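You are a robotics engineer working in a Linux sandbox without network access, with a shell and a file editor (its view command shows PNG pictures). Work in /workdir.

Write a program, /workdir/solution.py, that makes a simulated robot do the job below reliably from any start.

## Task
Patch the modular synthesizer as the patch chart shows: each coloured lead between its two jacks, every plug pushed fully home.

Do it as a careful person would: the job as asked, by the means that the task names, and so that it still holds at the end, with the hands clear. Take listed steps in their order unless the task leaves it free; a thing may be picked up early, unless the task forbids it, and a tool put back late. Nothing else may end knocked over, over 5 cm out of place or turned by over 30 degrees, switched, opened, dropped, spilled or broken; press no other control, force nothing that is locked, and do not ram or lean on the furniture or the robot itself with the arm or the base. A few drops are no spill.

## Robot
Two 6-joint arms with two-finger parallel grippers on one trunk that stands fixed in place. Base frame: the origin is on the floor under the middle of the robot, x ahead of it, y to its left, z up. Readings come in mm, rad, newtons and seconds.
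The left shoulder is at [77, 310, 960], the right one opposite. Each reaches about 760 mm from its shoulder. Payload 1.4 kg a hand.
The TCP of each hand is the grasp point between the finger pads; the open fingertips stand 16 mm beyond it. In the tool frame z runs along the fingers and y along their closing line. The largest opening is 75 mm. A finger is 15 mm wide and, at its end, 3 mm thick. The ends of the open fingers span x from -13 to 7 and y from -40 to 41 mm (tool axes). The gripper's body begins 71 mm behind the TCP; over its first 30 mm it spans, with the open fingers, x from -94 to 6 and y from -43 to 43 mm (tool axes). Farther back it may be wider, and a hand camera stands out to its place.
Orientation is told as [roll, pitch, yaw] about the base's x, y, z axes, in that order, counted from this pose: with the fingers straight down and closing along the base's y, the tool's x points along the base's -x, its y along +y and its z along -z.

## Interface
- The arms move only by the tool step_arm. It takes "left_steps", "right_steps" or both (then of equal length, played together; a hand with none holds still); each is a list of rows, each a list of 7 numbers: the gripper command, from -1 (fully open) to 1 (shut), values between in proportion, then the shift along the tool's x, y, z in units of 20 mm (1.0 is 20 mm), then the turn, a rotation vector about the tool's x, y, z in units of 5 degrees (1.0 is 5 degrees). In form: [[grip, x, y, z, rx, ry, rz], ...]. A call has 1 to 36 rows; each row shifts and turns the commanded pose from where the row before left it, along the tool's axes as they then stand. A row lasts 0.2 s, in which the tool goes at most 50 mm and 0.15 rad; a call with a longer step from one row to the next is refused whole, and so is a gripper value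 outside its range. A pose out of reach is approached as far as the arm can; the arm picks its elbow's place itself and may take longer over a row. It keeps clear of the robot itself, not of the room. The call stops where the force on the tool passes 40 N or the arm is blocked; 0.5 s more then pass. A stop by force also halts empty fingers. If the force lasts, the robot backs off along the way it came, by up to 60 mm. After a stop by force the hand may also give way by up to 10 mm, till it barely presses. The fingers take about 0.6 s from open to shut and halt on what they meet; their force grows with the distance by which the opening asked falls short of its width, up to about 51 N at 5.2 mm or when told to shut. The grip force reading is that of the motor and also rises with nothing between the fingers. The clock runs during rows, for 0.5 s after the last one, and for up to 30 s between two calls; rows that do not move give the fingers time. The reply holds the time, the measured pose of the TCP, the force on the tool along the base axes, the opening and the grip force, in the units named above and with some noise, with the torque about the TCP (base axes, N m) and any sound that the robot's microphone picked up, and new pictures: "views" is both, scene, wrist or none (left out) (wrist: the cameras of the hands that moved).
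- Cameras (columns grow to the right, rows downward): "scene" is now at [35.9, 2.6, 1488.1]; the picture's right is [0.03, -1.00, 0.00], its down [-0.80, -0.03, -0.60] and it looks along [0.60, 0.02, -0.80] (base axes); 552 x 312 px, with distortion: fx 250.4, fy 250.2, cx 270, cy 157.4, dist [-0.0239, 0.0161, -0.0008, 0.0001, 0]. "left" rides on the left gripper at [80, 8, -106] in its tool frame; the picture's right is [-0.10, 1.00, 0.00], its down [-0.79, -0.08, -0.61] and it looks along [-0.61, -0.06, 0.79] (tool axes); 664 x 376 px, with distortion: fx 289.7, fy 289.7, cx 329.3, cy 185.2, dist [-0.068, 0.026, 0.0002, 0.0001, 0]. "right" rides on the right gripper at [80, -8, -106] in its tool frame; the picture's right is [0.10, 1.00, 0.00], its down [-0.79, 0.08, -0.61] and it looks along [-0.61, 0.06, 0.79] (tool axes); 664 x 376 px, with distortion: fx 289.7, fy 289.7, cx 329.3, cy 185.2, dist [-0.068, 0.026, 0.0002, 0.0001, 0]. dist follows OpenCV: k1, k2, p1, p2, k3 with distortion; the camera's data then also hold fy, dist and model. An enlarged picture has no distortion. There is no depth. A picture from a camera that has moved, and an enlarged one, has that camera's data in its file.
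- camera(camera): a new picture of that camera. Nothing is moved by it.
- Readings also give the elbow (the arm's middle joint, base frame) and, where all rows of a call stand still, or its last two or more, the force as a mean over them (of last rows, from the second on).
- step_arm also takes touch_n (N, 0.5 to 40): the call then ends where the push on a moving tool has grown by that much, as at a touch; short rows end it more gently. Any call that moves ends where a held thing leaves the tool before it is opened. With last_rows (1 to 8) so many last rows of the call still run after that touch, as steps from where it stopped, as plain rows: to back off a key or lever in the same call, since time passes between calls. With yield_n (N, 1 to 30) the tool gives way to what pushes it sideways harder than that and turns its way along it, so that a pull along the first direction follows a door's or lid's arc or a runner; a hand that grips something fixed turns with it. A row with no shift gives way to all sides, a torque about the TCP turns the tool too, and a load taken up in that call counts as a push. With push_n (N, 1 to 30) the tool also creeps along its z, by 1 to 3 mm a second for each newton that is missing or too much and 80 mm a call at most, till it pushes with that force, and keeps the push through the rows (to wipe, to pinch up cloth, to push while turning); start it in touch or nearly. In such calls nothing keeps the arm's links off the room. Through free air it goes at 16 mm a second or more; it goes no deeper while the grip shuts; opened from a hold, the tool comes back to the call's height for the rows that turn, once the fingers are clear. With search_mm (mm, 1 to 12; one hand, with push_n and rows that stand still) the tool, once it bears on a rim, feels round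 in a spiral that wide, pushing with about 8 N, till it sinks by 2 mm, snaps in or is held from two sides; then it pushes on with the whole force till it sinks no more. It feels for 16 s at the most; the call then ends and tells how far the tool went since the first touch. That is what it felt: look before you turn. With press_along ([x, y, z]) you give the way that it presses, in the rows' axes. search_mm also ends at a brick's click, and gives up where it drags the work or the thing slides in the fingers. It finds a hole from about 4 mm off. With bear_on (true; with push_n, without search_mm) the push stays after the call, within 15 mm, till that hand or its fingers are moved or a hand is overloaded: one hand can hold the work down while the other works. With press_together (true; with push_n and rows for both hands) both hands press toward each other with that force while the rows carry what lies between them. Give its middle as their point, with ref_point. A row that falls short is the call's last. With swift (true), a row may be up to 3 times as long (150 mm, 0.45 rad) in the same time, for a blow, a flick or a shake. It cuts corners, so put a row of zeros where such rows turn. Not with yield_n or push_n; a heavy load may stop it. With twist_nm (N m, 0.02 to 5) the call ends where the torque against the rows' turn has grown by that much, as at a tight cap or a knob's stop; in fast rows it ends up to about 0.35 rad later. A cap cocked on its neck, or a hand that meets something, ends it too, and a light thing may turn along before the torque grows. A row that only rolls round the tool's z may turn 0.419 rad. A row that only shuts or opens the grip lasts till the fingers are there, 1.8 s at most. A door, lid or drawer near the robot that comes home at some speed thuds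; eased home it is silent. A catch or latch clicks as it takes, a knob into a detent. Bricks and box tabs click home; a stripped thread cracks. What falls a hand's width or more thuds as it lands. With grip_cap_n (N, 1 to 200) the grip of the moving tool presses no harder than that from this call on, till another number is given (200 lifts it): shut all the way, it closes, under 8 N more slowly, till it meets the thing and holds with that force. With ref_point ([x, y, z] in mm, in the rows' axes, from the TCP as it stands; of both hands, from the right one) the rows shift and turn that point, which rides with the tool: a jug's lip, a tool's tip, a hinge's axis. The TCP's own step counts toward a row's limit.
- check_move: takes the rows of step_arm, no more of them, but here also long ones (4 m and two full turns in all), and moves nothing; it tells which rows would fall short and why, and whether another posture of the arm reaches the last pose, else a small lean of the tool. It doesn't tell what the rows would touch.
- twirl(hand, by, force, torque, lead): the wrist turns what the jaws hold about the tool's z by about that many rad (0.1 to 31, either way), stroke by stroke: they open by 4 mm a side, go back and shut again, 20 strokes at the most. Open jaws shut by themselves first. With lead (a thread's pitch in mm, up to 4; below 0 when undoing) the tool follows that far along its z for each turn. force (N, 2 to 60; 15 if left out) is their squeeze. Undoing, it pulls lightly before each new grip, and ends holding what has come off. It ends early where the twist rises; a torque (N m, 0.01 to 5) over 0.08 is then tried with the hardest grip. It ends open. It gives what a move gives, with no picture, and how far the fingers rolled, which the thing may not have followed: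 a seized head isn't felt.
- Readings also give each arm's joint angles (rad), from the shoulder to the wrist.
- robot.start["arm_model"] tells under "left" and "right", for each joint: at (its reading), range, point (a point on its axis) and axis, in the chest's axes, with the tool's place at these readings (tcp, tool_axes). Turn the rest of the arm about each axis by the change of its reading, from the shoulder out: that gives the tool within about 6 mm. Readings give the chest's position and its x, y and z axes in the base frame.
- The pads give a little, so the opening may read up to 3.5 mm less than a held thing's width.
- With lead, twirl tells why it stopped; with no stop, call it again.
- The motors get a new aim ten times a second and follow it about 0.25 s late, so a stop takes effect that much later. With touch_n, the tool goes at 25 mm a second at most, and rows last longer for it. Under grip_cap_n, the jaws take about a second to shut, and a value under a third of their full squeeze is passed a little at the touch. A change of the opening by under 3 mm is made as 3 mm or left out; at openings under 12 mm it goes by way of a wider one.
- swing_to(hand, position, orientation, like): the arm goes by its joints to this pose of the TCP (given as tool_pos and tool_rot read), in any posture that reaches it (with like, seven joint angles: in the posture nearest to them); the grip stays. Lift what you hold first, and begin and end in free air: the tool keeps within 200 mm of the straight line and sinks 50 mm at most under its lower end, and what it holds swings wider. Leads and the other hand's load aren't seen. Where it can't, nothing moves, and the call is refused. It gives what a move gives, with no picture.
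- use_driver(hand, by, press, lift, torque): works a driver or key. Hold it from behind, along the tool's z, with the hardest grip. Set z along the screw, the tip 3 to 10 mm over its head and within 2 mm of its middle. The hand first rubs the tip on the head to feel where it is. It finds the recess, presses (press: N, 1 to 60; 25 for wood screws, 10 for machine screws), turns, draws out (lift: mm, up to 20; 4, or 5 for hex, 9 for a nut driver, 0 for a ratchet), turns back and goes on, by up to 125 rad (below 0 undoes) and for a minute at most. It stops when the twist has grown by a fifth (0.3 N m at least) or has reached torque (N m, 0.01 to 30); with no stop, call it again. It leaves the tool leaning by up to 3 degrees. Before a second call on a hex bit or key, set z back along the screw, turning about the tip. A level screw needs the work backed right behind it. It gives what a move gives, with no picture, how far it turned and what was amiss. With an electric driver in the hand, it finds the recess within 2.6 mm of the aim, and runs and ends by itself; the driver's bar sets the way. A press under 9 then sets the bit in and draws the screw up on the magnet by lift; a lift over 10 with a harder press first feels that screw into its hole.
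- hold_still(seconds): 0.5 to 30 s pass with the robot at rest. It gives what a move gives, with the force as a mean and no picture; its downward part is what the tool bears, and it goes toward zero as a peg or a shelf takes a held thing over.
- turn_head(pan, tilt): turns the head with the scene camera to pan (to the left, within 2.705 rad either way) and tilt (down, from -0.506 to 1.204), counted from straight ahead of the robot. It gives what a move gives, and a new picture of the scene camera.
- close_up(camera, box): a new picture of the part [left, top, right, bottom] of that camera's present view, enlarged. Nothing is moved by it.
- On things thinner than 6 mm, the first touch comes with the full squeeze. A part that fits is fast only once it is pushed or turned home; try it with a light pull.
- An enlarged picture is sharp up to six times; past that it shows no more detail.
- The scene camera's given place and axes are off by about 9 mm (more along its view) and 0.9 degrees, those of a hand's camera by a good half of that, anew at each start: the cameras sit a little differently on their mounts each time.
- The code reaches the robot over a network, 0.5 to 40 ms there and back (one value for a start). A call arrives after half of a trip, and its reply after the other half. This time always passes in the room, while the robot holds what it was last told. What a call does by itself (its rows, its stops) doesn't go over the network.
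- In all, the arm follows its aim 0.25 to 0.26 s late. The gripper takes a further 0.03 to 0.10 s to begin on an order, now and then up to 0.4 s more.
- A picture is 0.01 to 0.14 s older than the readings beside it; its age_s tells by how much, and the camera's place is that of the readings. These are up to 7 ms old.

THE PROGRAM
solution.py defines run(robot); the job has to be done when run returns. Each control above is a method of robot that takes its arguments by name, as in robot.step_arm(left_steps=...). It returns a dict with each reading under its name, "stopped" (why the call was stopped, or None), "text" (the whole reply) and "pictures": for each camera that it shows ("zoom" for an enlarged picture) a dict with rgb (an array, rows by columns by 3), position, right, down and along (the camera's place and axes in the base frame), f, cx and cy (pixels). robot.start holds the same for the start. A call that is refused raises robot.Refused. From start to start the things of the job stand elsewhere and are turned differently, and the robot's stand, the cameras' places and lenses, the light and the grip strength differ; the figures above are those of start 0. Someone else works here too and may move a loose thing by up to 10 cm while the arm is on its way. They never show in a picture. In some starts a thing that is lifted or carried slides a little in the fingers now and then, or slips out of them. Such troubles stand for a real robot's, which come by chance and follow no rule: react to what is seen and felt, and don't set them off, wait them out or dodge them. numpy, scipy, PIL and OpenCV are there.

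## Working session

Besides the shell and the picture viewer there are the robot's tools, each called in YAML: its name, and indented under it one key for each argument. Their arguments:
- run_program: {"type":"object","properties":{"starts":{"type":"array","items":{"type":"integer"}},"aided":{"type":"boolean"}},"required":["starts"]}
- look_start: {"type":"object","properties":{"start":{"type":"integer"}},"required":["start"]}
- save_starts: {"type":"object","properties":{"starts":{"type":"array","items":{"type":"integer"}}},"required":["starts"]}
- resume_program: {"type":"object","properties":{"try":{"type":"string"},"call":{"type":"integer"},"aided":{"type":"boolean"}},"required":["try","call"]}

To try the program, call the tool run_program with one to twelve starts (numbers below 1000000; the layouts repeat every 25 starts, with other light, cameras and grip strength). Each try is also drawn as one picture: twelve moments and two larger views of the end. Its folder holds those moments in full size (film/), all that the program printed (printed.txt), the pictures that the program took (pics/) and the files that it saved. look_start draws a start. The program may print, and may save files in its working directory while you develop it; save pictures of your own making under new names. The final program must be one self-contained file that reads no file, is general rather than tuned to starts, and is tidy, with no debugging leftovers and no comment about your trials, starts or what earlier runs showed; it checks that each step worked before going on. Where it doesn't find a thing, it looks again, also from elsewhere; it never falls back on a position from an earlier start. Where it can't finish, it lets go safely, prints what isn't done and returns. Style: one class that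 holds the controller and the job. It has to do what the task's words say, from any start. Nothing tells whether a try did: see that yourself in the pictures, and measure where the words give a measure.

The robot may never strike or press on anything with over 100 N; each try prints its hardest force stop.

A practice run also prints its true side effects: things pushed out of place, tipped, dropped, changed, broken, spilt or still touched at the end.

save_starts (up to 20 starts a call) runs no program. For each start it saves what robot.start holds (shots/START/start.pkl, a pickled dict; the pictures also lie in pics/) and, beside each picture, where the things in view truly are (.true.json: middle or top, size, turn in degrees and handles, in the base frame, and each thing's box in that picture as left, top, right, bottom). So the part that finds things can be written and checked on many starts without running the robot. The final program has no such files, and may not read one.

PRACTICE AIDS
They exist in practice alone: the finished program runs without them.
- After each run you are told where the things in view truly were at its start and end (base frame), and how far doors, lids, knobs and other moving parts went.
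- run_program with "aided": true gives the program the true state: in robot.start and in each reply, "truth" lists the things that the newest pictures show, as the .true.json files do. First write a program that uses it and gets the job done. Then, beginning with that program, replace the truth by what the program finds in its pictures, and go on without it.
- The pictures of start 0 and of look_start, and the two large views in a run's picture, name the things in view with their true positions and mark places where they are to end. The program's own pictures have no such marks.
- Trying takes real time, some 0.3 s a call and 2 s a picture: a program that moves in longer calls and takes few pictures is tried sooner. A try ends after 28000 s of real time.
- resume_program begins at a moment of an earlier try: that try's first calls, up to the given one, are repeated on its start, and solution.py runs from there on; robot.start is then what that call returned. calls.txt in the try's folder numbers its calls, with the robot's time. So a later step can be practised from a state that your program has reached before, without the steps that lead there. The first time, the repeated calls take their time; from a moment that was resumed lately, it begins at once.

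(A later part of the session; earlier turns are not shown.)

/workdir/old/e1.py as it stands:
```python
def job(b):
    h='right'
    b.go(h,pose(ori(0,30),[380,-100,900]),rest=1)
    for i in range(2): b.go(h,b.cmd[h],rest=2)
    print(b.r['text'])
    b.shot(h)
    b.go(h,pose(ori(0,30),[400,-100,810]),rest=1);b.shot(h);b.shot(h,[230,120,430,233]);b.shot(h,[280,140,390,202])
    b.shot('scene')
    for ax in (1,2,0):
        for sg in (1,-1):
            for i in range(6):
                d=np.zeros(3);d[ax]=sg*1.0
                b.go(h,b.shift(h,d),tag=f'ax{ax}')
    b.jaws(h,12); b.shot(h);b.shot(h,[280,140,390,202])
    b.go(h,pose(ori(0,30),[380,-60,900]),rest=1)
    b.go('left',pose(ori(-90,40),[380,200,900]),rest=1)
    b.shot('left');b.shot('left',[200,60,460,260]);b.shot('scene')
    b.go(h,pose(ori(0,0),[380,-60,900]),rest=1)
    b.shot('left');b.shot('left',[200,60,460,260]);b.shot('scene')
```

```bash
cd /workdir; cat part2.py | head -560
```

```text
Pinch = namedtuple('Pinch', 'pose width way plug lead turned')


class Patcher:
    ERROR_SIZES = np.r_[[0.03] * 3, [0.05] * 3, [0.002] * 3, [0.008] * 3, [12.0] * 3, [0.007] * 3, [1.0] * 3]
    HOLD = inv(pose(attitude(0, 30), (-17, 0, -2)) @ pose(p=-TIP))
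    HEAD_POSES = [(0, 0.92), (0.3, 0.95), (-0.3, 0.95), (0, 0.8)]
    ROCKING = [(0, 0, 0), (0, 0, 9), (0, 9, 0), (0, 0, -9), (0, -9, 0)]

    def __init__(self, robot):
        self.robot = robot
        self.state = robot.start
        chest = pose(np.array(self.state['chest axes']).T, self.state['chest position'])
        self.base, self.limits, self.mount, self.views = {}, {}, {}, dict(self.state['pictures'])
        for hand in SIDE:
            model = self.state['arm_model'][hand]
            self.base[hand] = chest @ pose(p=(*model['point'][0][:2], model['point'][1][2]))
            self.limits[hand] = np.delete(model['range'], 2, 0).T + [[0.04], [-0.04]]
            self.mount[hand] = inv(self.reading(hand)) @ camera_pose(self.views[hand])
        self.command = {hand: self.reading(hand) for hand in SIDE}
        self.grip = {hand: -1.0 for hand in SIDE}
        self.wound, self.halted = {hand: np.zeros(6) for hand in SIDE}, set()
        self.errors = {hand: np.zeros(len(self.ERROR_SIZES)) for hand in SIDE}
        self.sightings = {hand: [] for hand in SIDE}
        self.synth = self.board = self.head = self.chart = None
        self.head_error = np.eye(4)
        self.loose, self.gaps, self.seated, self.snapped = {}, {}, set(), False
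        self.seating_force, self.full_pushes = 23.0, [0] * len(JACK_Y)
        self.tries, self.attempts = dict.fromkeys(HUES, 0), {colour: [] for colour in HUES}

    # ---- arm model

    def reading(self, hand):
        R = Rotation.from_euler('xyz', self.state[hand + '_tool_rot']).as_matrix()
        return pose(R @ FINGERS_DOWN, self.state[hand + '_tool_pos'])

    def joints(self, hand, T=None):
        return inverse(inv(self.base[hand]) @ (self.reading(hand) if T is None else T), SIDE[hand])[0]

    def modelled_tool(self, hand, q, torque, errors):
        return shifted(self.base[hand] @ forward(q + errors[:6] + errors[6:12] * torque, SIDE[hand]), errors[12:15])

    def true_pose(self, hand, T=None):
        q = self.joints(hand, T)
        return self.modelled_tool(hand, q, gravity_torques(q, SIDE[hand]), self.errors[hand])

    def camera_in_tool(self, hand, errors=None):
        return nudge(self.mount[hand], (self.errors[hand] if errors is None else errors)[15:])

    def camera(self, hand):
        return self.true_pose(hand) @ self.camera_in_tool(hand)

    def calibrate(self, hand, camera):
        """Fit the arm's joint offsets and sag to all camera poses that were measured against the synth."""
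        q = self.joints(hand)
        self.sightings[hand].append((q, gravity_torques(q, SIDE[hand]), camera))

        def cost(u):
            errors, terms = u * self.ERROR_SIZES, [u]
            mount = inv(self.camera_in_tool(hand, errors))
            for q, torque, seen in self.sightings[hand]:
                D = inv(self.modelled_tool(hand, q, torque, errors)) @ seen @ mount
                terms += [D[:3, 3] / 0.8, cv2.Rodrigues(D[:3, :3])[0].ravel() / 0.005]
            return np.concatenate(terms)

        fit = least_squares(cost, self.errors[hand] / self.ERROR_SIZES, max_nfev=4)
        self.errors[hand] = fit.x * self.ERROR_SIZES

    def stretch(self, hand, T):
        return inverse(inv(shifted(self.base[hand], self.errors[hand][12:15])) @ T, SIDE[hand])[1]

    def solve(self, hand, T):
        """Joint readings that put the tool truly at the poses T, and the room left to the arm's limits."""
        errors = self.errors[hand]
        q, stretch = inverse(inv(shifted(self.base[hand], errors[12:15])) @ T, SIDE[hand])
        q = q - errors[:6]
        if q.ndim == 1:
            q = q - errors[6:12] * gravity_torques(q, SIDE[hand])
        low, high = self.limits[hand]
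        return q, np.minimum((MAX_STRETCH - stretch) / 100, np.minimum(q - low, high - q).min(-1))

    def reaches(self, hand, T):
        return self.solve(hand, T)[1] > 0

    def posture(self, hand, q):
        q = np.clip(q, *self.limits[hand])
        q[2] = max(q[2], 0.36)
        return self.base[hand] @ forward(q, SIDE[hand])

    def command_for(self, hand, T):
        return self.posture(hand, self.solve(hand, T)[0])

    def aim(self, hand):
        return self.true_pose(hand, self.command[hand])

    # ---- motion

    def call(self, name, **arguments):
        reply = getattr(self.robot, name)(**arguments)
        if 'left_tool_pos' in reply:
            self.state = reply
        self.snapped |= 'heard: snap' in reply['text']
        return reply

    def play(self, commands, rest=0, **options):
        """Send the hands together through their commanded poses, one a row; tells whether all rows ran."""
        rows, here = {hand: [] for hand in commands}, dict(self.command)
        for i in range(max(map(len, commands.values())) + rest):
            steps = {}
            for hand, poses in commands.items():
                A, B = here[hand], poses[min(i, len(poses) - 1)]
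                wound = self.wound[hand] + 0.7 * (self.joints(hand, B) - self.joints(hand, A))
                self.wound[hand], here[hand] = np.clip(wound, -JOINT_PLAY, JOINT_PLAY), B
                steps[hand] = A[:3, :3], turn_of(A[:3, :3].T @ B[:3, :3]), B[:3, 3] - A[:3, 3]
            count = 1 + int(max(max(norm(shift) / 49, norm(swing) / 0.148) for _, swing, shift in steps.values()))
            for hand, (R, swing, shift) in steps.items():
                rows[hand] += [np.r_[self.grip[hand], (R @ turn(swing * k / count)).T @ shift / count / 20,
                                     swing / count / np.radians(5)].tolist() for k in range(count)]
        for first in range(0, max(map(len, rows.values())), 36):
            reply = self.call('step_arm', **{hand + '_steps': rows[hand][first:first + 36] for hand in rows}, **options)
            if reply['stopped'] or 'out of reach' in reply['text']:
                self.command.update({hand: self.reading(hand) for hand in commands})
                self.halted.update(SIDE if reply['stopped'] else commands)
                return False
        self.command = here
        return True

    def line(self, hand, targets, step):
        """Commanded poses along straight lines through true poses."""
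        here, commands = self.aim(hand), []
        for target in targets:
            swing, shift = turn_of(here[:3, :3].T @ target[:3, :3]), target[:3, 3] - here[:3, 3]
            count = 1 + int(max(norm(shift) / step, norm(swing) / 0.135))
            commands += [self.command_for(hand, shifted(nudge(here, np.r_[swing * part, 0, 0, 0]), shift * part))
                         for part in np.arange(1, count + 1) / count]
            here = target
        return commands

    def settling(self, targets):
        """Rows of rest after a move: an arm that is nearly straight sways for a while."""
        return int(np.clip(max(self.stretch(hand, T) - 465 for hand, T in targets.items()) / 5, 0, 6))

    def move(self, paths, step=40.0, rest=0):
        rest += self.settling({hand: targets[-1] for hand, targets in paths.items()})
        return self.play({hand: self.line(hand, targets, step) for hand, targets in paths.items()}, rest)

    def above(self, hand, T, height):
        """A pose over another one; a high one is drawn in toward the shoulder if it would stretch the arm."""
        T = shifted(T, height * UP)
        inward = (self.base[hand][:3, 3] - T[:3, 3]) * [1, 1, 0]
        return shifted(T, np.clip(self.stretch(hand, T) - 480, 0, max(height - 50, 0)) * inward / norm(inward))

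    def miss(self, hand, T):
        return T[:3, 3] - self.true_pose(hand)[:3, 3]

    def approach(self, hand, T):
        """Commands for a short, slow move that make up for the joints' lag, and for their friction where they turn back."""
        need = self.solve(hand, T)[0] - self.joints(hand)
        need += np.sign(need) * np.minimum(1.5 * np.abs(need), JOINT_PLAY - np.sign(need) * self.wound[hand])
        q, count = self.joints(hand, self.command[hand]), 1 + int(norm(self.miss(hand, T)) / 14)
        return [self.posture(hand, q + need * (i + 1) / count) for i in range(count)]

    def ease(self, targets):
        return self.play({hand: self.approach(hand, T) for hand, T in targets.items()}, self.settling(targets) // 2)

    def loaded(self, hand, command, force, offset=(0, 0, 0)):
        """A command changed so that the soft arm, held where it is, presses with a force at or beside its fingertips."""
        errors, q = self.errors[hand], self.joints(hand)
        q = q + errors[:6] + errors[6:12] * gravity_torques(q, SIDE[hand])
        frames, axes = link_frames(q, SIDE[hand])
        force, offset = np.array([force, offset]) @ self.base[hand][:3, :3]
        point = apply(forward(q, SIDE[hand]), TIP) + offset
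        torque = [axis @ np.cross(point - frame[:3, 3], force) / 1000 for frame, axis in zip(frames, axes)]
        return self.posture(hand, self.joints(hand, command) + torque / JOINT_STIFFNESS)

    def set_jaws(self, hand, width):
        self.grip[hand] = float(np.clip(1 - width / 37.5, -1, 1))

    def jaws(self, hand, width, **options):
        self.set_jaws(hand, width)
        self.play({hand: [self.command[hand]]}, **options)
        return self.width(hand)

    def width(self, hand):
        return self.state[hand + '_gripper_width']

    def park(self, hands=tuple(SIDE)):
        """Lift the hands straight up, then take them out of the head camera's view."""
        for _ in range(3):
            paths = {}
            for hand in hands:
                here, parked = self.aim(hand), pose(attitude(0, 10), (280, 430 * SIDE[hand], 960))
                if norm(here[:3, 3] - parked[:3, 3]) > 20:
                    rise = 0 if self.synth is None else max(0, 130 - apply(inv(self.synth) @ here, TIP)[2])
                    paths[hand] = [self.above(hand, here, rise), parked]
            if not paths or self.move(paths):
                break
        for hand in self.halted.intersection(hands):
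            self.anchor(hand)

    def anchor(self, hand):
        """After a stop the commanded pose is known only roughly: set it anew where the hand stands."""
        T = self.command[hand] = self.reading(hand)
        self.halted.remove(hand)
        try:
            self.call('swing_to', hand=hand, position=T[:3, 3].tolist(), like=list(self.state[hand + '_joint angles']),
                      orientation=Rotation.from_matrix(T[:3, :3] @ FINGERS_DOWN).as_euler('xyz').tolist())
        except self.robot.Refused:
            pass

    # ---- the bench

    def at(self, heading, tilt, point, synth=None):
        """The tool pose with the fingertips at a point of the synth's frame."""
        return (self.synth if synth is None else synth) @ pose(attitude(heading, tilt), point) @ pose(p=-TIP)

    def on_ground(self, points, height=0.0):
        """Points seen by the head, slid along their sight lines to a height over the board or the table."""
        eye, points = self.head[:3, 3], np.asarray(points)

        def slid(z):
            return eye + (points - eye) * ((eye[2] - z - height) / (eye[2] - points[..., 2]))[..., None]

        return slid(self.ground(slid(self.board[2, 3] + BOARD_Z)))

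    def ground(self, points, margin=0):
        x, y, _ = np.moveaxis(apply(inv(self.board), points), -1, 0)
        on_board = (np.abs(y) < 210 + margin) & (np.abs(x - 85) < 220 + margin)
        return self.board[2, 3] + np.where(on_board, BOARD_Z, TABLE_Z)

    def clearance(self, poses, width, plugs):
        """The gripper's least distance from the synth and the ground, and that of its fingers from lesser things."""
        points = np.einsum('nij,mj->nmi', poses[:, :3, :3], hand_points(width)) + poses[:, None, :3, 3]
        local, height = apply(inv(self.synth), points), points[..., 2] - self.ground(points, 4)
        body = [box_distance(local, (-2, -177, -50), (CASE_D + 2, 177, CASE_H + 2)),
                box_distance(local, (48, -160, 0), (70, 160, 84)), height[:, 24:]]
        fingers = [np.where(height[:, :8] < -5, -1, 99)]
        fingers += [box_distance(local[:, :20], (-45, JACK_Y[jack] - 7, 22), (0, JACK_Y[jack] + 7, 38))
                    for jack in self.gaps]
        fingers += [box_distance(apply(inv(plug), points[:, :12]), (-PLUG_L - 6, -6, -30), (PIN_L, 6, 6))
                    for plug in plugs]
        return np.hstack(body).min(1), np.hstack(fingers).min(1)

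    def out_of_sight(self, hand, poses, point):
        """Whether the synth hides a point from a hand's camera while the hand hovers over these poses."""
        eyes = (poses @ self.mount[hand])[:, :3, 3] + HOVER * UP
        sight = apply(inv(self.synth), point + (eyes - point) * np.linspace(0.1, 1, 10)[:, None, None])
        return box_distance(sight, (0, -177, -50), (CASE_D, 177, 80)).min(0) < 8

    # ---- seeing

    def zoom(self, camera, points, margin=0):
        """An enlarged picture of points given in the camera's frame."""
        view = self.views[camera]
        size = np.array(view['rgb'].shape[1::-1], float)
        uv = np.clip(project(view, points), 0, size)
        half = np.maximum((np.ptp(uv, axis=0) / 2 + margin) / size, 1 / 12).max().clip(0, 0.5) * size
        middle = np.clip((uv.min(0) + uv.max(0)) / 2, half, size - half)
        box = [float(value) for value in (*(middle - half), *(middle + half))]
        return self.call('close_up', camera=camera, box=box)['pictures']['zoom']

    def look_at(self, frame, *ranges):
        return self.zoom('scene', apply(inv(self.head) @ frame, list(itertools.product(*ranges))))

    def turn_head(self, pan, tilt):
        view = self.call('turn_head', pan=pan, tilt=tilt)['pictures']['scene']
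        self.head = camera_pose(view) @ self.head_error
        return view

    def find_synth(self):
        """Find the synth for the first time, and learn from it how the head's camera is tilted."""
        for head_pose in self.HEAD_POSES:
            view = self.turn_head(*head_pose)
            for guess in search_top(view, self.head, (710, 750, 790))[:6:2]:
                picture = self.look_at(guess, (0, CASE_D), (-200, 200), (0, CASE_H))
                T, count, _ = track_synth(picture, search_panel(picture, inv(self.head) @ guess, 40))
                if count > 170:
                    self.synth = self.board = level(self.head @ T)
                    self.head_error = inv(self.head) @ self.synth @ inv(T)
                    self.head = self.synth @ inv(T)
                    return True
        return False

    def synth_guesses(self):
        yield self.synth
        yield from search_top(self.call('camera', camera='scene')['pictures']['scene'], self.head, [self.board[2, 3]])[:4]

    def follow_synth(self):
        """Bring the synth's place up to date; gives the head's picture of it and its pose there, or None."""
< truncated lines 292-326 >
...ConvexPoly(picture['fingers'], cv2.convexHull(np.int32(uv)), 1)
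        return picture

    def sight_synth(self, hand, guess=None):
        """The synth's pose as a hand's camera has it, or None. Without a fresh guess it is also searched for."""
        picture = self.mark_fingers(hand, self.call('camera', camera=hand)['pictures'][hand])
        start = inv(self.camera(hand)) @ (self.synth if guess is None else guess)
        fits = [track_synth(picture, start)]
        if guess is None or fits[0][2] < 0.6:
            fits.append(track_synth(picture, search_panel(picture, start)))
        T, count, share = max(fits, key=lambda fit: fit[1])
        return self.camera(hand) @ T if count >= 55 and share >= 0.55 else None

    def raised(self, point, height):
        """Where a point that the head saw on the ground is, if it really lies that much higher."""
        return point + (self.head[:3, 3] - point) * height / (self.head[2, 3] - point[2])

    def sight_plug(self, hand, colour, guess):
        """The pose of a lying plug as a hand's camera has it, or None if none lies near the guess."""
        camera, middle = self.camera(hand), apply(guess, PLUG_MIDDLE)
        picture = self.zoom(hand, apply(inv(camera), middle + list(itertools.product((-34, 34), (-34, 34), (0, 20)))))
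        image = with_glare(picture, tinted(picture, colour), int(16 * picture['f'] / apply(inv(camera), middle)[2]))
        headings, found = np.radians(heading_of(guess) + np.arange(-24, 25, 6)), []
        for height in (0, 8, 16, 24):
            place = self.raised(middle, height)
            found += [(norm(apply(plug, PLUG_MIDDLE) - place) + height / 3 - 20 * score, plug)
                      for score, plug in find_plugs(picture, image, camera, place, (22, 22), headings) if score > 0.4]
        if not found:
            return None
        plug = min(found, key=lambda item: item[0])[1]
        changes = [(roll, pitch, 0, 0, 0, 0) for pitch in (0, 0.25, -0.25) for roll in (0, 0.35, -0.35, 0.7)]
        T, agree = match_plug(picture, colour, inv(camera) @ plug, (0.2, 0.1, 0.1, 5, 4, 5), changes)
        return camera @ T if agree > 0.4 else None

    def sight_cable(self, hand, colour, point, way):
        """Where a hand's camera has the cable that should lie at a point, or None."""
        camera, aside = self.camera(hand), np.cross(UP, way)
        heights, offsets = np.meshgrid(np.arange(0, 25, 4), np.arange(-26, 26.1, 0.5), indexing='ij')
        places = np.array([self.raised(point, height) for height in heights[:, 0]])[:, None] + offsets[..., None] * aside
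        points = apply(inv(camera), places[:, :, None] + np.arange(-8, 9)[:, None] * way)
        picture = self.zoom(hand, points.reshape(-1, 3), 10)
        shade = sample(tinted(picture, colour), project(picture, points), 0).mean(2)
        shade = cv2.filter2D(shade, -1, np.hanning(13)[None] / 6)
        best = np.unravel_index((shade - np.abs(offsets) / 100 - heights / 120).argmax(), shade.shape)
        return places[best] if shade[best] > 0.3 and abs(offsets[best]) < 23 else None

    def sight_held(self, hand, colour):
        """The pose in the tool of the plug between the fingers, or None."""
        mount = self.camera_in_tool(hand)
        picture = self.mark_fingers(hand, self.zoom(hand, apply(inv(mount) @ self.HOLD, PLUG_SURFACE), 20))
        changes = [(0, pitch, 0, 0, 0, lift) for lift in (0, 4, -5) for pitch in (0, 0.17, -0.17, 0.34, -0.34)]
        T, agree = match_plug(picture, colour, inv(mount) @ self.HOLD, (0.03, 0.08, 0.02, 4, 1, 2), changes)
        return mount @ T if agree > 0.4 else None

    def survey(self):
        """See from the head which jacks hold their plugs, how deep, and where the other plugs lie."""
        self.park()
        seen = self.follow_synth()
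        if seen is None:
            return False
        picture, T = seen
        self.gaps = {}
        for colour, jacks in self.chart.items():
            image = tinted(picture, colour)
            for jack in jacks:
                middle = np.array([-PLUG_L / 2 - 5, JACK_Y[jack], JACK_Z])
                for score, plug in find_plugs(picture, image, inv(T), middle, (9, 3), [0.0])[:1]:
                    plug[1, 3] = JACK_Y[jack]
                    fitted = fit_plug(picture, colour, T @ plug, (0.5, 0.02, 0.02, 3, 0.5, 0.1), (2, 1))[0]
                    gap = -(inv(T) @ fitted)[0, 3]
                    if score > 0.45 and gap < PIN_L - 1:
                        self.gaps[jack] = gap
        self.overview = self.look_at(self.board, (-170, 330), (-400, 400), (0,))
        self.loose = {colour: self.find_loose(colour) for colour in self.chart}
        return True

    def find_loose(self, colour):
        missing, image = len(self.open_jacks(colour)), tinted(self.overview, colour)
        middle, half = apply(self.board, [80, 0, 0]), np.array([280, 430])
        rows, columns = np.nonzero(flatten(self.overview, image, self.head, middle, half) > 0.7)
        if not missing or len(rows) < 60:
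            return []
        low, high = np.array([columns.min(), rows.min()]), np.array([columns.max(), rows.max()])
        plugs = []
        for score, plug in find_plugs(self.overview, image, self.head, middle + [*((low + high) // 2 - half), 0],
                                      (high - low) // 2 + 3):
            centre = self.on_ground(apply(plug, PLUG_MIDDLE), PLUG_W / 2)
            plug = pose(plug[:3, :3], centre + plug[:3, 0] * PLUG_L / 2)
            ends = apply(inv(self.synth) @ plug, [(0, 0, 0), PLUG_MIDDLE])
            if score > 0.45 and box_distance(ends, (-5, -172, -50), (CASE_D, 172, 50)).min() > 0:
                plugs.append(plug)
        return plugs[:missing]

    def clutter(self, colour, poses, width):
        """How much of other leads lies where the fingers would close."""
        image = np.max([tinted(self.overview, other) for other in HUES if other != colour], 0)
        line = [(HEEL[0], y, HEEL[2]) for y in np.linspace(-width / 2 - 4, width / 2 + 4, 15)]
        points = np.einsum('nij,mj->nmi', poses[:, :3, :3], line) + poses[:, None, :3, 3]
        return sample(image, project(self.overview, apply(inv(self.head), points)), 0).max(1)

    # ---- planning

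    def open_jacks(self, colour):
        return [jack for jack in self.chart[colour] if jack not in self.gaps]

    def is_home(self, jack):
        return self.gaps.get(jack, PIN_L) < 3.2 and (jack in self.seated or self.full_pushes[jack] >= 3)

    def plugs_besides(self, plug):
        return [other for plugs in self.loose.values() for other in plugs if other is not plug]

    def staleness(self, colour, poses):
        """How often the fingers have been set down in about this way before."""
        count = np.zeros(len(poses))
        for T in self.attempts[colour]:
            count += (norm(poses[:, :3, 3] - T[:3, 3], axis=1)
                      + 30 * norm(poses[:, :3, 1] - T[:3, 1], axis=1)) < 12
        return count

    def plan_grasps(self, colour):
        """Ways to take a lying plug and put it straight into a jack: cost, hand, plug, jack."""
        plans = []
        for plug, hand in itertools.product(self.loose[colour], SIDE):
            x, y, _ = apply(inv(self.synth), plug[:3, 3])
            jacks = sorted((jack for jack in self.open_jacks(colour) if hand in self.plan_seating(jack, 6)),
                           key=lambda jack: abs(JACK_Y[jack] - y))
            if not jacks:
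                continue
            partners = [apply(inv(self.synth), other[:3, 3])[1] for other in self.loose[colour] if other is not plug]
            jack = jacks[-1] if partners and abs(y - JACK_Y[jacks[-1]]) < abs(partners[0] - JACK_Y[jacks[-1]]) < 160 else jacks[0]
            grasp = plug @ inv(self.HOLD)
            slack = min(self.solve(hand, T)[1] for T in (grasp, shifted(grasp, 50 * UP),
                                                         self.at(0, 30, (-20, JACK_Y[jack], JACK_Z))))
            body, fingers = np.ravel(self.clearance(grasp[None], 22, self.plugs_besides(plug)))
            stale = self.staleness(colour, grasp[None])[0]
            if slack > 0.02 and body > 6 and fingers > 0 and stale < 2 and (x < 0 or abs(y) > 177):
                cost = 0.1 / slack + 4 / (fingers + 2) + self.clutter(colour, grasp[None], 24)[0] + 2 * stale
                plans.append((cost + abs(JACK_Y[jacks[0]] - y) / 100, hand, plug, jack))
        return plans

    def plan_pinches(self, colour):
        """Ways to pinch a lead's cable so as to lay it elsewhere: cost, hand, pinch."""
        ends = [(plug, plug, range(3, 24, 2)) for plug in self.loose[colour]]
        if not ends:
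            ends = [(None, self.synth @ pose(p=(-self.gaps[jack], JACK_Y[jack], JACK_Z)), range(18, 48, 2))
                    for jack in self.chart[colour] if jack in self.gaps]
        headings, tilts = (grid.ravel() for grid in np.meshgrid(np.arange(-114, 115, 6), np.arange(15, 49, 3)))
        attitudes = np.array([attitude(*pair) for pair in zip(headings, tilts)])
        plans = []
        for plug, end, places in ends:
            cable = trace_cable(self.overview, tinted(self.overview, colour), self.head, end, self.board[2, 3])
            for i, hand in itertools.product([i for i in places if i + 2 < len(cable)], SIDE):
                point, way, slip = self.on_ground(cable[i], 3) - 3 * UP, cable[i - 2] - cable[i + 2], 5 * i + 5
                if plug is None:
                    way, slip = -way, CABLE_L - slip
                turned = np.abs((np.degrees(np.arctan2(way[1], way[0])) - headings + 180) % 360 - 180)
                skew = np.minimum(turned, 180 - turned)
                poses = np.tile(np.eye(4), (len(headings), 1, 1))
                poses[:, :3, :3], poses[:, :3, 3] = attitudes, point - attitudes @ (HEEL - [2, 0, 0])
                slack = self.solve(hand, poses)[1]
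                for width, least, most in ((32, 0, 30), (42, 30, 45), (54, 45, 58)):
                    able = np.flatnonzero((slack > 0) & (skew >= least) & (skew < most))
                    if not len(able) or apply(inv(self.board), point)[0] < -128:
                        continue
                    body, fingers = self.clearance(poses[able], width, self.plugs_besides(None))
                    cost = (abs(slip - 30) / 40 + skew[able] / 30 + np.abs(tilts[able] - 25) / 15
                            + 0.1 / (slack[able] + 0.03) + np.maximum(self.stretch(hand, poses[able]) - 470, 0) / 15
                            + np.maximum(25 - body, 0) / 6 + 4 * (turned[able] > 90)
                            + 5 * self.clutter(colour, poses[able], width) + 2 * self.staleness(colour, poses[able])
                            + 99 * ((body < 8) | (fingers < 3) | self.out_of_sight(hand, poses[able], point)))
                    cost += 2 * (np.mean(JACK_Y[self.chart[colour]]) * SIDE[hand] < 0)
                    cost += 6 * any((other[1, 3] - point[1]) * SIDE[hand] > 0 and other[0, 3] > self.synth[0, 3] + CASE_D
                                    for name in HUES if name != colour for other in self.loose[name])
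                    best = able[cost.argmin()]
                    if cost.min() < 99:
                        pinch = Pinch(poses[best], width, way / norm(way), plug,
                                      slip + PLUG_L + CONE_L, turned[best] > 90)
                        plans.append((cost.min(), hand, pinch))
        return plans

    def partner(self, colour, plug):
        """Where a lead's other plug is, in the synth's frame; None if it wasn't seen."""
        places = [(0, JACK_Y[jack], JACK_Z) for jack in self.chart[colour] if jack in self.gaps]
        places += [apply(inv(self.synth), other[:3, 3]) for other in self.loose[colour] if other is not plug]
        return places[0] if places else None

    def plan_spot(self, colour, hand, plug, lead, near):
        """Where to set down fingers that have a plug some way ahead of them, so that it lies free: x and y."""
        x, ys = max(-38 - lead, -128), np.arange(-330, 331, 10.0)
        spots = np.array([self.synth @ pose(p=(x + lead, y, 0)) for y in ys])
        spots[:, 2, 3] = self.ground(spots[:, :3, 3]) + PLUG_W / 2
        grasps, apart = spots @ inv(self.HOLD), np.abs(ys - near)
        fingers = self.clearance(grasps, 44, self.plugs_besides(plug))[1]
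        clutter = np.max([self.clutter(colour, spots @ pose(p=(along, 0, 0)) @ inv(self.HOLD), 44)
                          for along in (-24, -12, 0, 12)], 0)
        unfit = ((apart < 55) | (fingers < 0) | (self.solve(hand, grasps)[1] < 0.1)
                 | (self.ground(spots[:, :3, 3], 22) != self.ground(spots[:, :3, 3], -22))
                 | ((x + lead > -25) & (np.abs(ys) < 215)))
        cost = (np.abs(ys[:, None] - JACK_Y[self.open_jacks(colour)]).min(1) / 100 + np.maximum(apart - 110, 0) / 30
                + 5 * clutter + self.staleness(colour, grasps) + 9 * unfit)
        return x, ys[cost.argmin()]

    def plan_seating(self, jack, gap, synth=None):
        """For each hand that can push a plug home while the other holds the synth down: both tool poses."""
        plans = {}
        for hand, side in SIDE.items():
            push = self.at(0, 55, (-gap - 13, JACK_Y[jack], JACK_Z - 1), synth)
            holds = [self.at(heading * side, 45, (27, JACK_Y[jack] - side * apart, CASE_H + 2), synth)
                     for heading, apart in ((78, 74), (68, 85), (60, 100), (55, 130))
                     if abs(JACK_Y[jack] - side * apart) < 168]
            hold = min(holds, key=lambda T: max(self.stretch(OTHER[hand], T), 470), default=None)
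            if holds and self.solve(OTHER[hand], hold)[1] > 0.1 and self.reaches(hand, push):
                plans[hand] = push, hold
        return plans

    # ---- steps of the job

    def measure_arms(self):
        """Learn where the hands truly are by looking at the synth from several postures."""
        middle = self.synth[:3, 3] * [1, 0.5, 1]
        for height in (150, 190, 230):
            hands = [hand for hand in SIDE if self.grip[hand] < 0]
            if hands:
                self.move({hand: [pose(attitude(0, 0), middle + (-150, 110 * SIDE[hand], height))] for hand in hands}, rest=1)
            for hand in hands:
                if self.find_fingertips(hand):
                    self.set_jaws(hand, 0)
        for heading, tilt, x, y, spread, z in ((0, 25, -80, 0, 110, 150), (0, 30, -50, 100, 110, 70),
                                               (0, 45, -60, -100, 110, 80), (35, 28, 40, 0, 130, 150),
                                               (0, 30, -70, 0, 110, 110), (15, 20, -100, 0, 140, 90)):
            if min(map(len, self.sightings.values())) >= 4:
                break
            self.move({hand: [pose(attitude(-side * heading, tilt), middle + (x, y + side * spread, z))]
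                       for hand, side in SIDE.items()}, 30, rest=1)
            for hand in SIDE:
```

```bash
cd /workdir; sed -n 288,330p part2.py
```

```text
        yield from search_top(self.call('camera', camera='scene')['pictures']['scene'], self.head, [self.board[2, 3]])[:4]

    def follow_synth(self):
        """Bring the synth's place up to date; gives the head's picture of it and its pose there, or None."""
        for guess in self.synth_guesses():
            picture = self.look_at(guess, (-50, CASE_D), (-190, 190), (0, CASE_H))
            T, count, share = track_synth(picture, inv(self.head) @ guess, (8, 5, 3, 2, 1.2, 1))
            if count > 150 and share > 0.75:
                self.synth = level(self.head @ T)
                self.synth[2, 3] = self.board[2, 3]
                return picture, T
        return None

    def find_chart(self):
        for left, right in ((240, -240), (420, -60), (60, -420), (450, -450)):
            self.chart = read_chart(self.look_at(self.synth, (330, 450), (left, right), (0, 330)))
            if self.chart:
                return True
        return False

    def find_fingertips(self, hand):
        """Correct the hand camera's place on the hand by where it sees the open fingertips."""
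        half = self.width(hand) / 2 + 1.2
        tips = apply(inv(self.mount[hand]), [(7, -half, 16), (7, half, 16)])
        picture = self.zoom(hand, tips, 40)
        found = [find_fingertip(picture, tip) for tip in tips]
        if any(pixel is None for pixel in found):
            return False
        fit = least_squares(lambda x: (project(picture, tips - x) - found).ravel(), np.zeros(3))
        if np.abs(fit.fun).max() > 6 or norm(fit.x) > 25:
            return False
        self.mount[hand] = self.mount[hand] @ pose(p=fit.x)
        return True

    def mark_fingers(self, hand, picture):
        picture['fingers'] = np.zeros(picture['rgb'].shape[:2], np.float32)
        for hull in finger_hulls(self.width(hand) + 2):
            uv = project(picture, apply(inv(self.camera_in_tool(hand)), hull))
            cv2.fillConvexPoly(picture['fingers'], cv2.convexHull(np.int32(uv)), 1)
        return picture

    def sight_synth(self, hand, guess=None):
        """The synth's pose as a hand's camera has it, or None. Without a fresh guess it is also searched for."""
```

```bash
cd /workdir; sed -n 558,808p part2.py
```

```text
            self.move({hand: [pose(attitude(-side * heading, tilt), middle + (x, y + side * spread, z))]
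                       for hand, side in SIDE.items()}, 30, rest=1)
            for hand in SIDE:
                seen = self.sight_synth(hand)
                if seen is not None:
                    self.calibrate(hand, self.synth @ inv(seen) @ self.camera(hand))
        return min(map(len, self.sightings.values())) >= 2

    def hover(self, colour, hand, T, width):
        self.attempts[colour].append(T)
        self.set_jaws(hand, width)
        return self.move({hand: [self.above(hand, T, HOVER + height) for height in (100, 65, 35, 12, 0)]}, rest=1)

    def take_cable(self, colour, hand, pinch):
        if not self.hover(colour, hand, pinch.pose, pinch.width):
            return False
        expected = apply(pinch.pose, HEEL - [2, 0, 0]) + 2 * UP
        found = self.sight_cable(hand, colour, expected, pinch.way)
        if found is None:
            return False
        T = shifted(pinch.pose, found - expected - min(found[2] - expected[2], 8) * UP)
        if not (self.ease({hand: shifted(T, 14 * UP)}) and self.ease({hand: shifted(T, -4 * UP)})):
            return False
        return self.miss(hand, T)[2] > -12 and 0.7 < self.jaws(hand, 0, grip_cap_n=25) < 6

    def lay_lead(self, colour, hand, pinch):
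        """Pinch the cable, and lay the lead where its plugs can be taken, apart from each other."""
        side, partner = SIDE[hand], self.partner(colour, pinch.plug)
        x, y, _ = apply(inv(self.synth) @ pinch.pose, TIP)
        heading, tilt = -side * 95 * pinch.turned, min(35, np.degrees(np.arccos(-pinch.pose[2, 2])))
        if partner is not None and partner[0] < CASE_D and x < CASE_D:
            end = self.plan_spot(colour, hand, pinch.plug, pinch.lead, partner[1])
            carry = [shifted(pinch.pose, 65 * UP)]
            lower = [self.at(heading, tilt, (end[0], y, 60)), self.at(heading, tilt, (*end, 55))]
        else:
            end = self.plan_spot(colour, hand, pinch.plug, pinch.lead, 280 * side)
            carry = [self.above(hand, pinch.pose, height) for height in (45, 120)]
            carry += [self.at(heading, tilt, (min(x, 140), 250 * side, 280)), self.at(heading, tilt, (0, 260 * side, 280))]
            lower = [self.at(heading, tilt, (-15, 260 * side, 150)),
                     self.at(heading, tilt, (-55, (260 * side + end[1]) / 2, 70)), self.at(heading, tilt, (*end, 25))]
        last = self.at(heading, tilt, (*end, 0))
        last = shifted(last, (self.ground(apply(last, TIP)) + 3 - apply(last, HEEL)[2]) * UP)
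        if self.take_cable(colour, hand, pinch) and self.move({hand: carry}, 28):
            self.move({hand: lower + [last]}, 18)
        self.jaws(hand, 22)

    def holds_plug(self, hand):
        return 9 < self.width(hand) < 13.5

    def take_plug(self, colour, hand, plug):
        if not self.hover(colour, hand, plug @ inv(self.HOLD), 22):
            return False
        plug = self.sight_plug(hand, colour, plug)
        if plug is None:
            return False
        R = level(plug)[:3, :3] @ turn([0, np.clip(-plug[2, 0], -0.05, 0.26), 0])
        grasp = pose(R, apply(plug, PLUG_MIDDLE) - R @ PLUG_MIDDLE) @ inv(self.HOLD)
        self.ease({hand: shifted(grasp, 16 * UP)})
        if norm(self.miss(hand, grasp)[:2]) > 3:
            self.ease({hand: shifted(grasp, 12 * UP)})
        self.ease({hand: grasp})
        if self.miss(hand, grasp)[2] < -5:
            return False
        self.jaws(hand, 0, grip_cap_n=200)
        return self.holds_plug(hand)

    def carry_plug(self, hand, T):
        """Go over the other leads, and round the synth's corner, to a tool pose."""
        ends = [(end, apply(inv(self.synth) @ end, TIP)) for end in (self.aim(hand), T)]
        over = [shifted(end, (58 - z) * UP) for end, (_, _, z) in ends]
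        corners = [self.at(0, 30, (-47, np.clip(y, -205, 205), 58)) for _, (x, y, _) in ends if x > -40 and abs(y) > 177]
        return self.move({hand: [over[0], *corners, over[1], T]}, 24, rest=1) and self.holds_plug(hand)

    def pin_place(self, hand, jack, held, synth):
        """The pin's tip, counted from the jack's mouth."""
        return apply(inv(synth) @ self.true_pose(hand) @ held, [PIN_L, 0, 0]) - [0, JACK_Y[jack], JACK_Z]

    def guide_pin(self, hand, jack, held, synth, offset):
        """Line the held plug's pin up just before the jack's mouth, by sight; gives the synth as last seen."""
        mouth = (0, JACK_Y[jack] + offset[0], JACK_Z + offset[1])
        for step in range(7):
            synth = self.sight_synth(hand, synth)
            if synth is None or not self.in_place(synth):
                return None
            frame = pose(level(synth)[:3, :3], apply(synth, mouth))
            plug = inv(frame) @ self.true_pose(hand) @ held
            pin = apply(plug, [PIN_L, 0, 0])
            askew = norm(turn_of(plug[:3, :3])[1:]) > 0.04
            if step == 6 or (not askew and -5.5 < pin[0] < 0 and np.hypot(pin[1], pin[2]) < 0.7 + 0.15 * step):
                return synth
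            far = askew or np.hypot(pin[1], pin[2]) > 4
            self.ease({hand: frame @ pose(p=(-PIN_L - 7, 0, 0)) @ inv(held) if far else
                       shifted(self.true_pose(hand), frame[:3, :3] @ ((max(pin[0], -3.5), 0, 0) - pin)
                               - max(pin[0] + 2, 0) * frame[:3, 0])})

    def in_place(self, synth):
        return np.abs((inv(self.synth) @ synth)[:3, 3]).max() < 28

    def hold_synth(self, hand, hold):
        """Set a hand's shut fingertips down on the synth's top."""
        if norm(self.miss(hand, hold)[:2]) < 7:
            return True
        self.set_jaws(hand, 0)
        return (self.move({hand: [self.above(hand, hold, height) for height in (70, 35, 20)]}, rest=1)
                and self.ease({hand: shifted(hold, 8 * UP)}) and self.ease({hand: shifted(hold, -3 * UP)}))

    def stroke(self, hand, lead_in, way, force, travel):
        """Press the gripped plug along its pin, rock it and ease off, with the other hand's weight on the synth."""
        other, down = OTHER[hand], -(UP + 0.1 * way)
        top = shifted(self.reading(other), -3 * UP)
        weight = 24 * min(1, MAX_LAG / norm((self.loaded(other, top, 24 * down) - top)[:3, 3]))
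        ramp = [(part, (0, 0, 0)) for part in np.arange(1, 6) / 6]
        parts = ramp + [(1, offset) for offset in self.ROCKING] + ramp[::-1] + [(0, (0, 0, 0))]
        pushes = [self.loaded(hand, shifted(lead_in[-1], min(i / 5, 1) * travel * way), part * force * way, offset)
                  for i, (part, offset) in enumerate(parts)]
        shares = [0.1] * len(lead_in) + [min(1, 0.1 + 1.2 * part) for part, _ in parts]
        return self.play({hand: lead_in + pushes, other: [self.loaded(other, top, share * weight * down) for share in shares]})

    def start_plug(self, colour, hand, jack):
        """Press the held plug's pin into its jack till it sticks there; gives the gap left, or None."""
        synth, offset = self.sight_synth(hand), np.array([0.2, -0.8])
        plans = {} if synth is None or not self.in_place(synth) else self.plan_seating(jack, 6, level(synth))
        if hand not in plans or not self.hold_synth(OTHER[hand], plans[hand][1]):
            return None
        for _ in range(6):
            held = self.sight_held(hand, colour)
            if held is None or norm(turn_of((inv(self.HOLD) @ held)[:3, :3])) > 0.28:
                return None
            synth = self.guide_pin(hand, jack, held, synth, offset)
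            if synth is None:
                return None
            way, pin = level(synth)[:3, 0], self.pin_place(hand, jack, held, synth)
            for force in (13, 16, 19):
                touch = self.approach(hand, shifted(self.true_pose(hand), max(1 - pin[0], 0) * way))
                self.stroke(hand, touch, way, force, 0)
                seen = self.sight_synth(hand, synth)
                synth = synth if seen is None else seen
                pin = self.pin_place(hand, jack, held, synth)
                entered = pin[0] > 5 or (pin[0] > 2 and norm(pin[1:]) < 1.5)
                if pin[0] > 6.5 or not entered:
                    break
            if entered:
                self.move({hand: [self.true_pose(hand)]})
                return max(PIN_L - pin[0], 0)
            offset = np.clip(offset - 0.4 * pin[1:], -2, 2)
            self.ease({hand: shifted(self.true_pose(hand), -8 * way)})
        return None

    def put_down(self, colour, hand, plug):
        """Lay the held plug on a free spot."""
        partner, lead = self.partner(colour, plug), -apply(inv(self.HOLD), TIP)[0]
        x, y = self.plan_spot(colour, hand, plug, lead, 280 * SIDE[hand] if partner is None else partner[1])
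        spot = self.at(0, 30, (x, y, 0))
        self.carry_plug(hand, shifted(spot, (self.ground(apply(spot, TIP)) + 7 - apply(spot, TIP)[2]) * UP))

    def plug_in(self, colour, hand, plug, jack):
        """Take a lying plug to its jack and seat it; one that won't enter is laid down again."""
        self.snapped, gap = False, None
        if self.take_plug(colour, hand, plug):
            if self.carry_plug(hand, self.at(0, 30, (-PIN_L - 33, JACK_Y[jack], JACK_Z - 2))):
                gap = self.start_plug(colour, hand, jack)
            if gap is None and self.width(hand) > 2:
                self.park([OTHER[hand]])
                self.put_down(colour, hand, plug)
        self.jaws(hand, 24)
        if gap is not None and self.snapped:
            self.seated.add(jack)
        elif gap is not None and hand in self.plan_seating(jack, gap):
            self.seat(hand, jack, gap)

    def seat(self, hand, jack, gap):
        """Grip a started plug from behind, and push it home in ever firmer strokes."""
        other, push = OTHER[hand], self.plan_seating(jack, gap)[hand][0]
        self.set_jaws(hand, 24)
        first = shifted(self.aim(hand), 45 * UP) if norm(self.miss(hand, push)) < 50 else shifted(push, 110 * UP)
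        synth = self.sight_synth(hand) if self.move({hand: [first, shifted(push, 40 * UP)]}, rest=1) else None
        plans = {} if synth is None or not self.in_place(synth) else self.plan_seating(jack, gap, level(synth))
        if hand not in plans or not self.hold_synth(other, plans[hand][1]):
            return
        push, way = plans[hand][0], level(synth)[:3, 0]
        self.ease({hand: shifted(push, 14 * UP)})
        self.ease({hand: push})
        self.snapped = False
        self.jaws(hand, 0, grip_cap_n=200)
        if self.holds_plug(hand):
            start = {each: self.true_pose(each) for each in SIDE}
            for force in np.arange(self.seating_force, 36, 3):
                travel = max(gap - 2 + self.miss(hand, start[hand]) @ way, 0)
                ran = self.stroke(hand, [self.reading(hand)], way, force, travel)
                if self.snapped:
                    self.seating_force = np.clip(force - 3, 23, 29)
                    self.seated.add(jack)
                if (self.snapped or not ran or norm(self.miss(other, start[other])) > 12
                        or norm(self.miss(hand, start[hand])) > gap + 6):
                    break
            else:
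                self.full_pushes[jack] += 1
        self.jaws(hand, 24)

    def next_step(self):
        """Do the most pressing thing that is left; tells whether there was any."""
        colours = [colour for colour in self.chart if self.tries[colour] < 14]
        for colour in colours:
            for jack in self.chart[colour]:
                if jack in self.gaps and not self.is_home(jack):
                    self.seated.discard(jack)
                    for hand in sorted(self.plan_seating(jack, self.gaps[jack]), key=lambda hand: -SIDE[hand] * JACK_Y[jack]):
                        self.tries[colour] += 1
                        self.seat(hand, jack, max(self.gaps[jack], 0))
                        return True
        colours = [colour for colour in colours if self.open_jacks(colour)]
        begun = [colour for colour in colours if len(self.open_jacks(colour)) == 1 or any(
            apply(inv(self.synth), plug[:3, 3])[0] < CASE_D for plug in self.loose[colour])]
        for group in (begun, colours):
            for planner, step in ((self.plan_grasps, self.plug_in), (self.plan_pinches, self.lay_lead)):
                plans = [(plan[0], colour, *plan[1:]) for colour in group for plan in planner(colour)]
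                if plans:
                    _, colour, *plan = min(plans, key=lambda plan: plan[0])
                    self.tries[colour] += 1
                    step(colour, *plan)
                    return True
        return False

    def prepare(self):
        self.park()
        if not self.find_synth():
            return 'the synthesizer was not found'
        if not self.find_chart():
            return 'the patch chart could not be read'
        if not self.measure_arms():
            return 'the hand cameras did not find the synthesizer'
        return None

    def patch(self):
        """Work till nothing more can be planned; if the job isn't done then, look from another side."""
        for head_pose in self.HEAD_POSES[1:] + self.HEAD_POSES[:1]:
            while self.survey() and self.next_step():
                pass
            if all(self.is_home(jack) for jacks in self.chart.values() for jack in jacks):
                return
            self.turn_head(*head_pose)

    def run(self):
        trouble = self.prepare()
        if trouble:
            return print('Not done:', trouble)
        self.patch()
        for colour, jacks in self.chart.items():
            for jack in jacks:
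                if not self.is_home(jack):
                    print(f'Not done: the {colour} plug is not home in jack {jack + 1} from the left')
```

```bash
cd /workdir; cat dev.py; cat mk.py e1.py; cat /tmp/t.py; cat sh.py
```

```text
import pickle, time, traceback
SKIP=('robot','state','views','overview')
def dump(p): return pickle.dumps({k:v for k,v in p.__dict__.items() if k not in SKIP and not callable(v)})
class Stop(Exception): pass
class Logged:
    def __init__(s,robot): s._r=robot;s.start=robot.start;s.Refused=robot.Refused;s.log=[];s.p=None;s.tag='';s.truth=None
    def __getattr__(s,name):
        def f(**kw):
            v=dump(s.p)
            r=getattr(s._r,name)(**kw)
            st=r if 'left_tool_pos' in r else s.p.state
            e=dict(n=N0+len(s.log)+1,name=name,kw=kw,tag=s.tag,text=r['text'],stopped=r['stopped'],truth=r.get('truth'),state={k:v for k,v in st.items() if k not in('pictures','truth','arm_model')},vars=v)
            if r.get('pictures'):
                e['pictures']={c:{**{k:v for k,v in p.items() if k not in('rgb',)},'png':cv2.imencode('.png',p['rgb'])[1]} for c,p in r['pictures'].items()}
            if r.get('truth'): s.truth=r['truth'];true_synth(s.p)
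            s.log.append(e)
            if name=='step_arm':
                for l in r['text'].split('\n'):
                    if not l.startswith(('left_','right_','chest','head','time','truth','left joints','right joints','stops so far')) and l.strip(): print('    >',e['n'],l[:200])
                if r['stopped']: print('    STOPPED',e['n'],r['stopped'])
            return r
        return f
def now(p): return f"[{N0+len(p.robot.log)} t{p.state['time']:.0f}]"
def things(p):
    t=p.robot.truth
    return [] if not t else t['things'] if isinstance(t,dict) else t
TS=[None]
def true_synth(p):
    for sy in things(p):
        if sy['name']=='modular synthesizer':
            R=turn([0,0,np.radians(sy['yaw']+90)]);S=pose(R,np.array(sy['centre'])+R@[-42,0,0]);S[2,3]=753;TS[0]=S
    return TS[0]
def true_near(p,c):
    S=true_synth(p)
    if S is None: return ''
    pl=[(apply(inv(S),a['centre']),a) for a in things(p) if a['name']=='patch plug']
    if not pl: return ''
    m,a=min(pl,key=lambda x:np.linalg.norm(x[0]-c))
    return f" TRUE {m.round(1)} hd{a['yaw']%180-90:.0f} tilt{a['tilt']} err {(c-m).round(1)}"
def fmt(p,T,S=None):
    D=inv(p.synth if S is None else S)@T;c=apply(D,[-11.5,0,0])
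    return f"{c.round(1)} hd{heading_of(D):.0f} pitch{-np.degrees(np.arcsin(D[2,0])):.1f}"+true_near(p,c)
def tip(p,h):
    T=inv(p.synth)@p.true_pose(h);C=inv(p.synth)@p.aim(h)
    return f"{h[0]} tip{apply(T,TIP).round(1)} lag{(T[:3,3]-C[:3,3]).round(1)} w{p.width(h)}"
def hook(name,before=None,after=None):
    f=getattr(Patcher,name)
    def g(p,*a,**k):
        old=p.robot.tag;p.robot.tag=name
        if before: before(p,*a,**k)
        t=time.process_time();r=f(p,*a,**k);p.robot.tag=old
        if after: after(p,r,*a,**k)
        return r
    setattr(Patcher,name,g)
LAST={}
def a_survey(p,r):
    S=true_synth(p)
    print(now(p),'SURVEY',r,'synth',(inv(p.board)@p.synth)[:2,3],round(heading_of(inv(p.board)@p.synth),1),'true',None if S is None else (S[:2,3],round(heading_of(S),1)))
    for j,g in p.gaps.items(): print('    jack',j,'gap',round(g,1),j in p.seated,true_near(p,np.array([-g-11.5,JACK_Y[j],30])))
    for c,l in p.loose.items():
        for T in l:
            if c not in LAST or min(np.linalg.norm(T-U) for U in LAST[c]+[T*9])>4: print('    ',c,fmt(p,T))
        LAST[c]=l
def b_step(p):
    if STOP(p): raise Stop()
def a_held(p,r,h,c):
    if r is None: print(now(p),'  held None',p.width(h));return
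    D=pose(attitude(0,30))@pose(p=-TIP)@r
    print(now(p),'  held foot',D[:3,3].round(1),'rot',np.degrees(turn_of(D[:3,:3])).round(1));LAST['H']=r
def a_synth(p,r,h,g=None):
    if r is not None: LAST['S']=r;D=inv(p.synth)@r
    x=''
    if r is not None and LAST.get('in')=='start_plug' and 'H' in LAST: P=p.true_pose(h)@LAST['H'];x=f"pin {apply(inv(r)@P,[PIN_L,0,0]).round(1)} "+fmt(p,P,r)
    print(now(p),'  synth by',h,None if r is None else f"{D[:3,3].round(1)} {np.degrees(turn_of(D[:3,:3])).round(1)}",x)
def a_ease(p,r,targets,*a,**k):
    print(now(p),'   ease',' | '.join(tip(p,h)+f" miss{p.miss(h,T).round(1)}" for h,T in targets.items()))
def enter(n):
    def b(p,*a):
        LAST['in']=n;a=[y for x in a for y in ([x.pose,x.width,x.lead,x.turned] if isinstance(x,Pinch) else [x])];print(now(p),n.upper(),*[x if not isinstance(x,np.ndarray) else apply(inv(p.synth)@x,TIP).round(0).tolist()+np.degrees([np.arctan2(-x[0,1],x[1,1]),np.arccos(-x[2,2])]).round(0).tolist() for x in a])
    return b
for n in ('lay_lead','take_plug','start_plug','seat','put_down'): hook(n,enter(n),lambda p,r,*a:print(now(p),' ->',r))
hook('plan_spot',None,lambda p,r,*a:print(now(p),'  spot',r))
hook('survey',None,a_survey);hook('next_step',b_step)
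hook('sight_plug',None,lambda p,r,h,c,g:print(now(p),'  plug',None if r is None else fmt(p,r)+f' guess off {(r-g)[:3,3].round(1)}'))
hook('sight_cable',None,lambda p,r,*a:print(now(p),'  cable',r));hook('sight_held',None,a_held);hook('sight_synth',None,a_synth);hook('ease',None,a_ease);hook('stroke',None,lambda p,r,h,l,w,f,g:print(now(p),'   stroke',f,round(g,1),r,' | '.join(tip(p,x)+str(p.state[x+'_ft_force']) for x in (h,OTHER[h]))))
hook('carry_plug',None,lambda p,r,*a:print(now(p),'   carry',r))
hook('jaws',None,lambda p,r,h,w,**k:print(now(p),'   jaws',w,tip(p,h)))
hook('find_fingertips',None,lambda p,r,h:print(now(p),'fingertips',h,r))
hook('measure_arms',None,lambda p,r:print(now(p),'ARMS',r,p.chart,p.synth[:3,3],[np.degrees(p.errors[h][:6]) for h in SIDE]))
def STOP(p): return False
def job(p):
    if RESUME is None: p.run()
    else: p.patch()
def run(robot):
    np.set_printoptions(suppress=True,linewidth=200,precision=2)
    r=Logged(robot)
    if RESUME is None: p=r.p=Patcher(r)
    else:
        p=Patcher.__new__(Patcher);p.__dict__.update(pickle.loads(RESUME));p.robot=r;p.state=robot.start
        r.p=p;p.views={c:r.camera(camera=c)['pictures'][c] for c in ('scene','left','right')}
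    try: job(p)
    except Stop: print('stopped early')
    except Exception: traceback.print_exc(file=__import__('sys').stdout)
    finally:
        pickle.dump(dict(start=robot.start,log=r.log,vars=dump(p)),open('log.pkl','wb'))
import sys,pickle,glob
# python3 mk.py exp.py [run call]   (exp.py may be -)
core=open('part1.py').read()+open('part2.py').read();open('core.py','w').write(core)
src=core+open('dev.py').read()+(open(sys.argv[1]).read() if sys.argv[1]!='-' else '')
if len(sys.argv)>2:
    d=sorted(glob.glob(f'runs/*{sys.argv[2]}*'))[-1];L=pickle.load(open(d+'/log.pkl','rb'));n=int(sys.argv[3])
    nxt=[e for e in L['log'] if e['n']==n+1]
    src+='\nRESUME=%r\nN0=%d\n'%((nxt[0] if nxt else L)['vars'],n)
else: src+='\nRESUME=None\nN0=0\n'
open('solution.py','w').write(src)
def STOP(p): return p.state['time']>620
import sys,re,glob
for d in sorted(glob.glob('/workdir/runs/'+sys.argv[1]+'*')):
    print('==',d);out=[]
    for l in open(d+'/printed.txt'):
        l=l.rstrip()
        m=re.match(r'\[(\d+) t(\d+)\] +(.*)',l)
        if m:
            n,t,x=m.groups()
            if re.match('LAY_LEAD|TAKE_PLUG|SEAT',x): out.append(f'\n{n} t{t} {x[:75]}')
            elif x.startswith('START_PLUG'): out.append(' START '+x.split()[-1])
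            elif x.startswith('held None'): out.append(' heldNone')
            elif x.startswith('held'): out.append(' h')
            elif x.startswith('ease'): out.append('.')
            elif x.startswith('stroke'): out.append(' S%s/%s'%(x.split()[1][:2],x.split()[2]))
            elif 'None' in x and not x.startswith('->'): out.append(' '+x[:22]+'!')
            elif x.startswith('->') and 'None' not in x: out.append(' '+x[:8])
            elif x.startswith('PUT'): out.append(' PUT')
            elif x.startswith('SURVEY False'): out.append(' SURVEYFAIL')
        elif l.startswith('    >'): out.append(' <'+re.sub(r'stopped in row|the commanded.*|the arm was|\(hand on.*|\(the read.*','',l[6:])[:60]+'>')
        elif not l.startswith('    '): out.append('\n'+l[:200])
    print(''.join(out))
exec(open('an.py').read())
# python3 sh.py run cols scale [ns...]
L=load(sys.argv[1]);ns=[int(a) for a in sys.argv[4:]] or None
sheet(L,ns,int(sys.argv[2]),float(sys.argv[3]))
```

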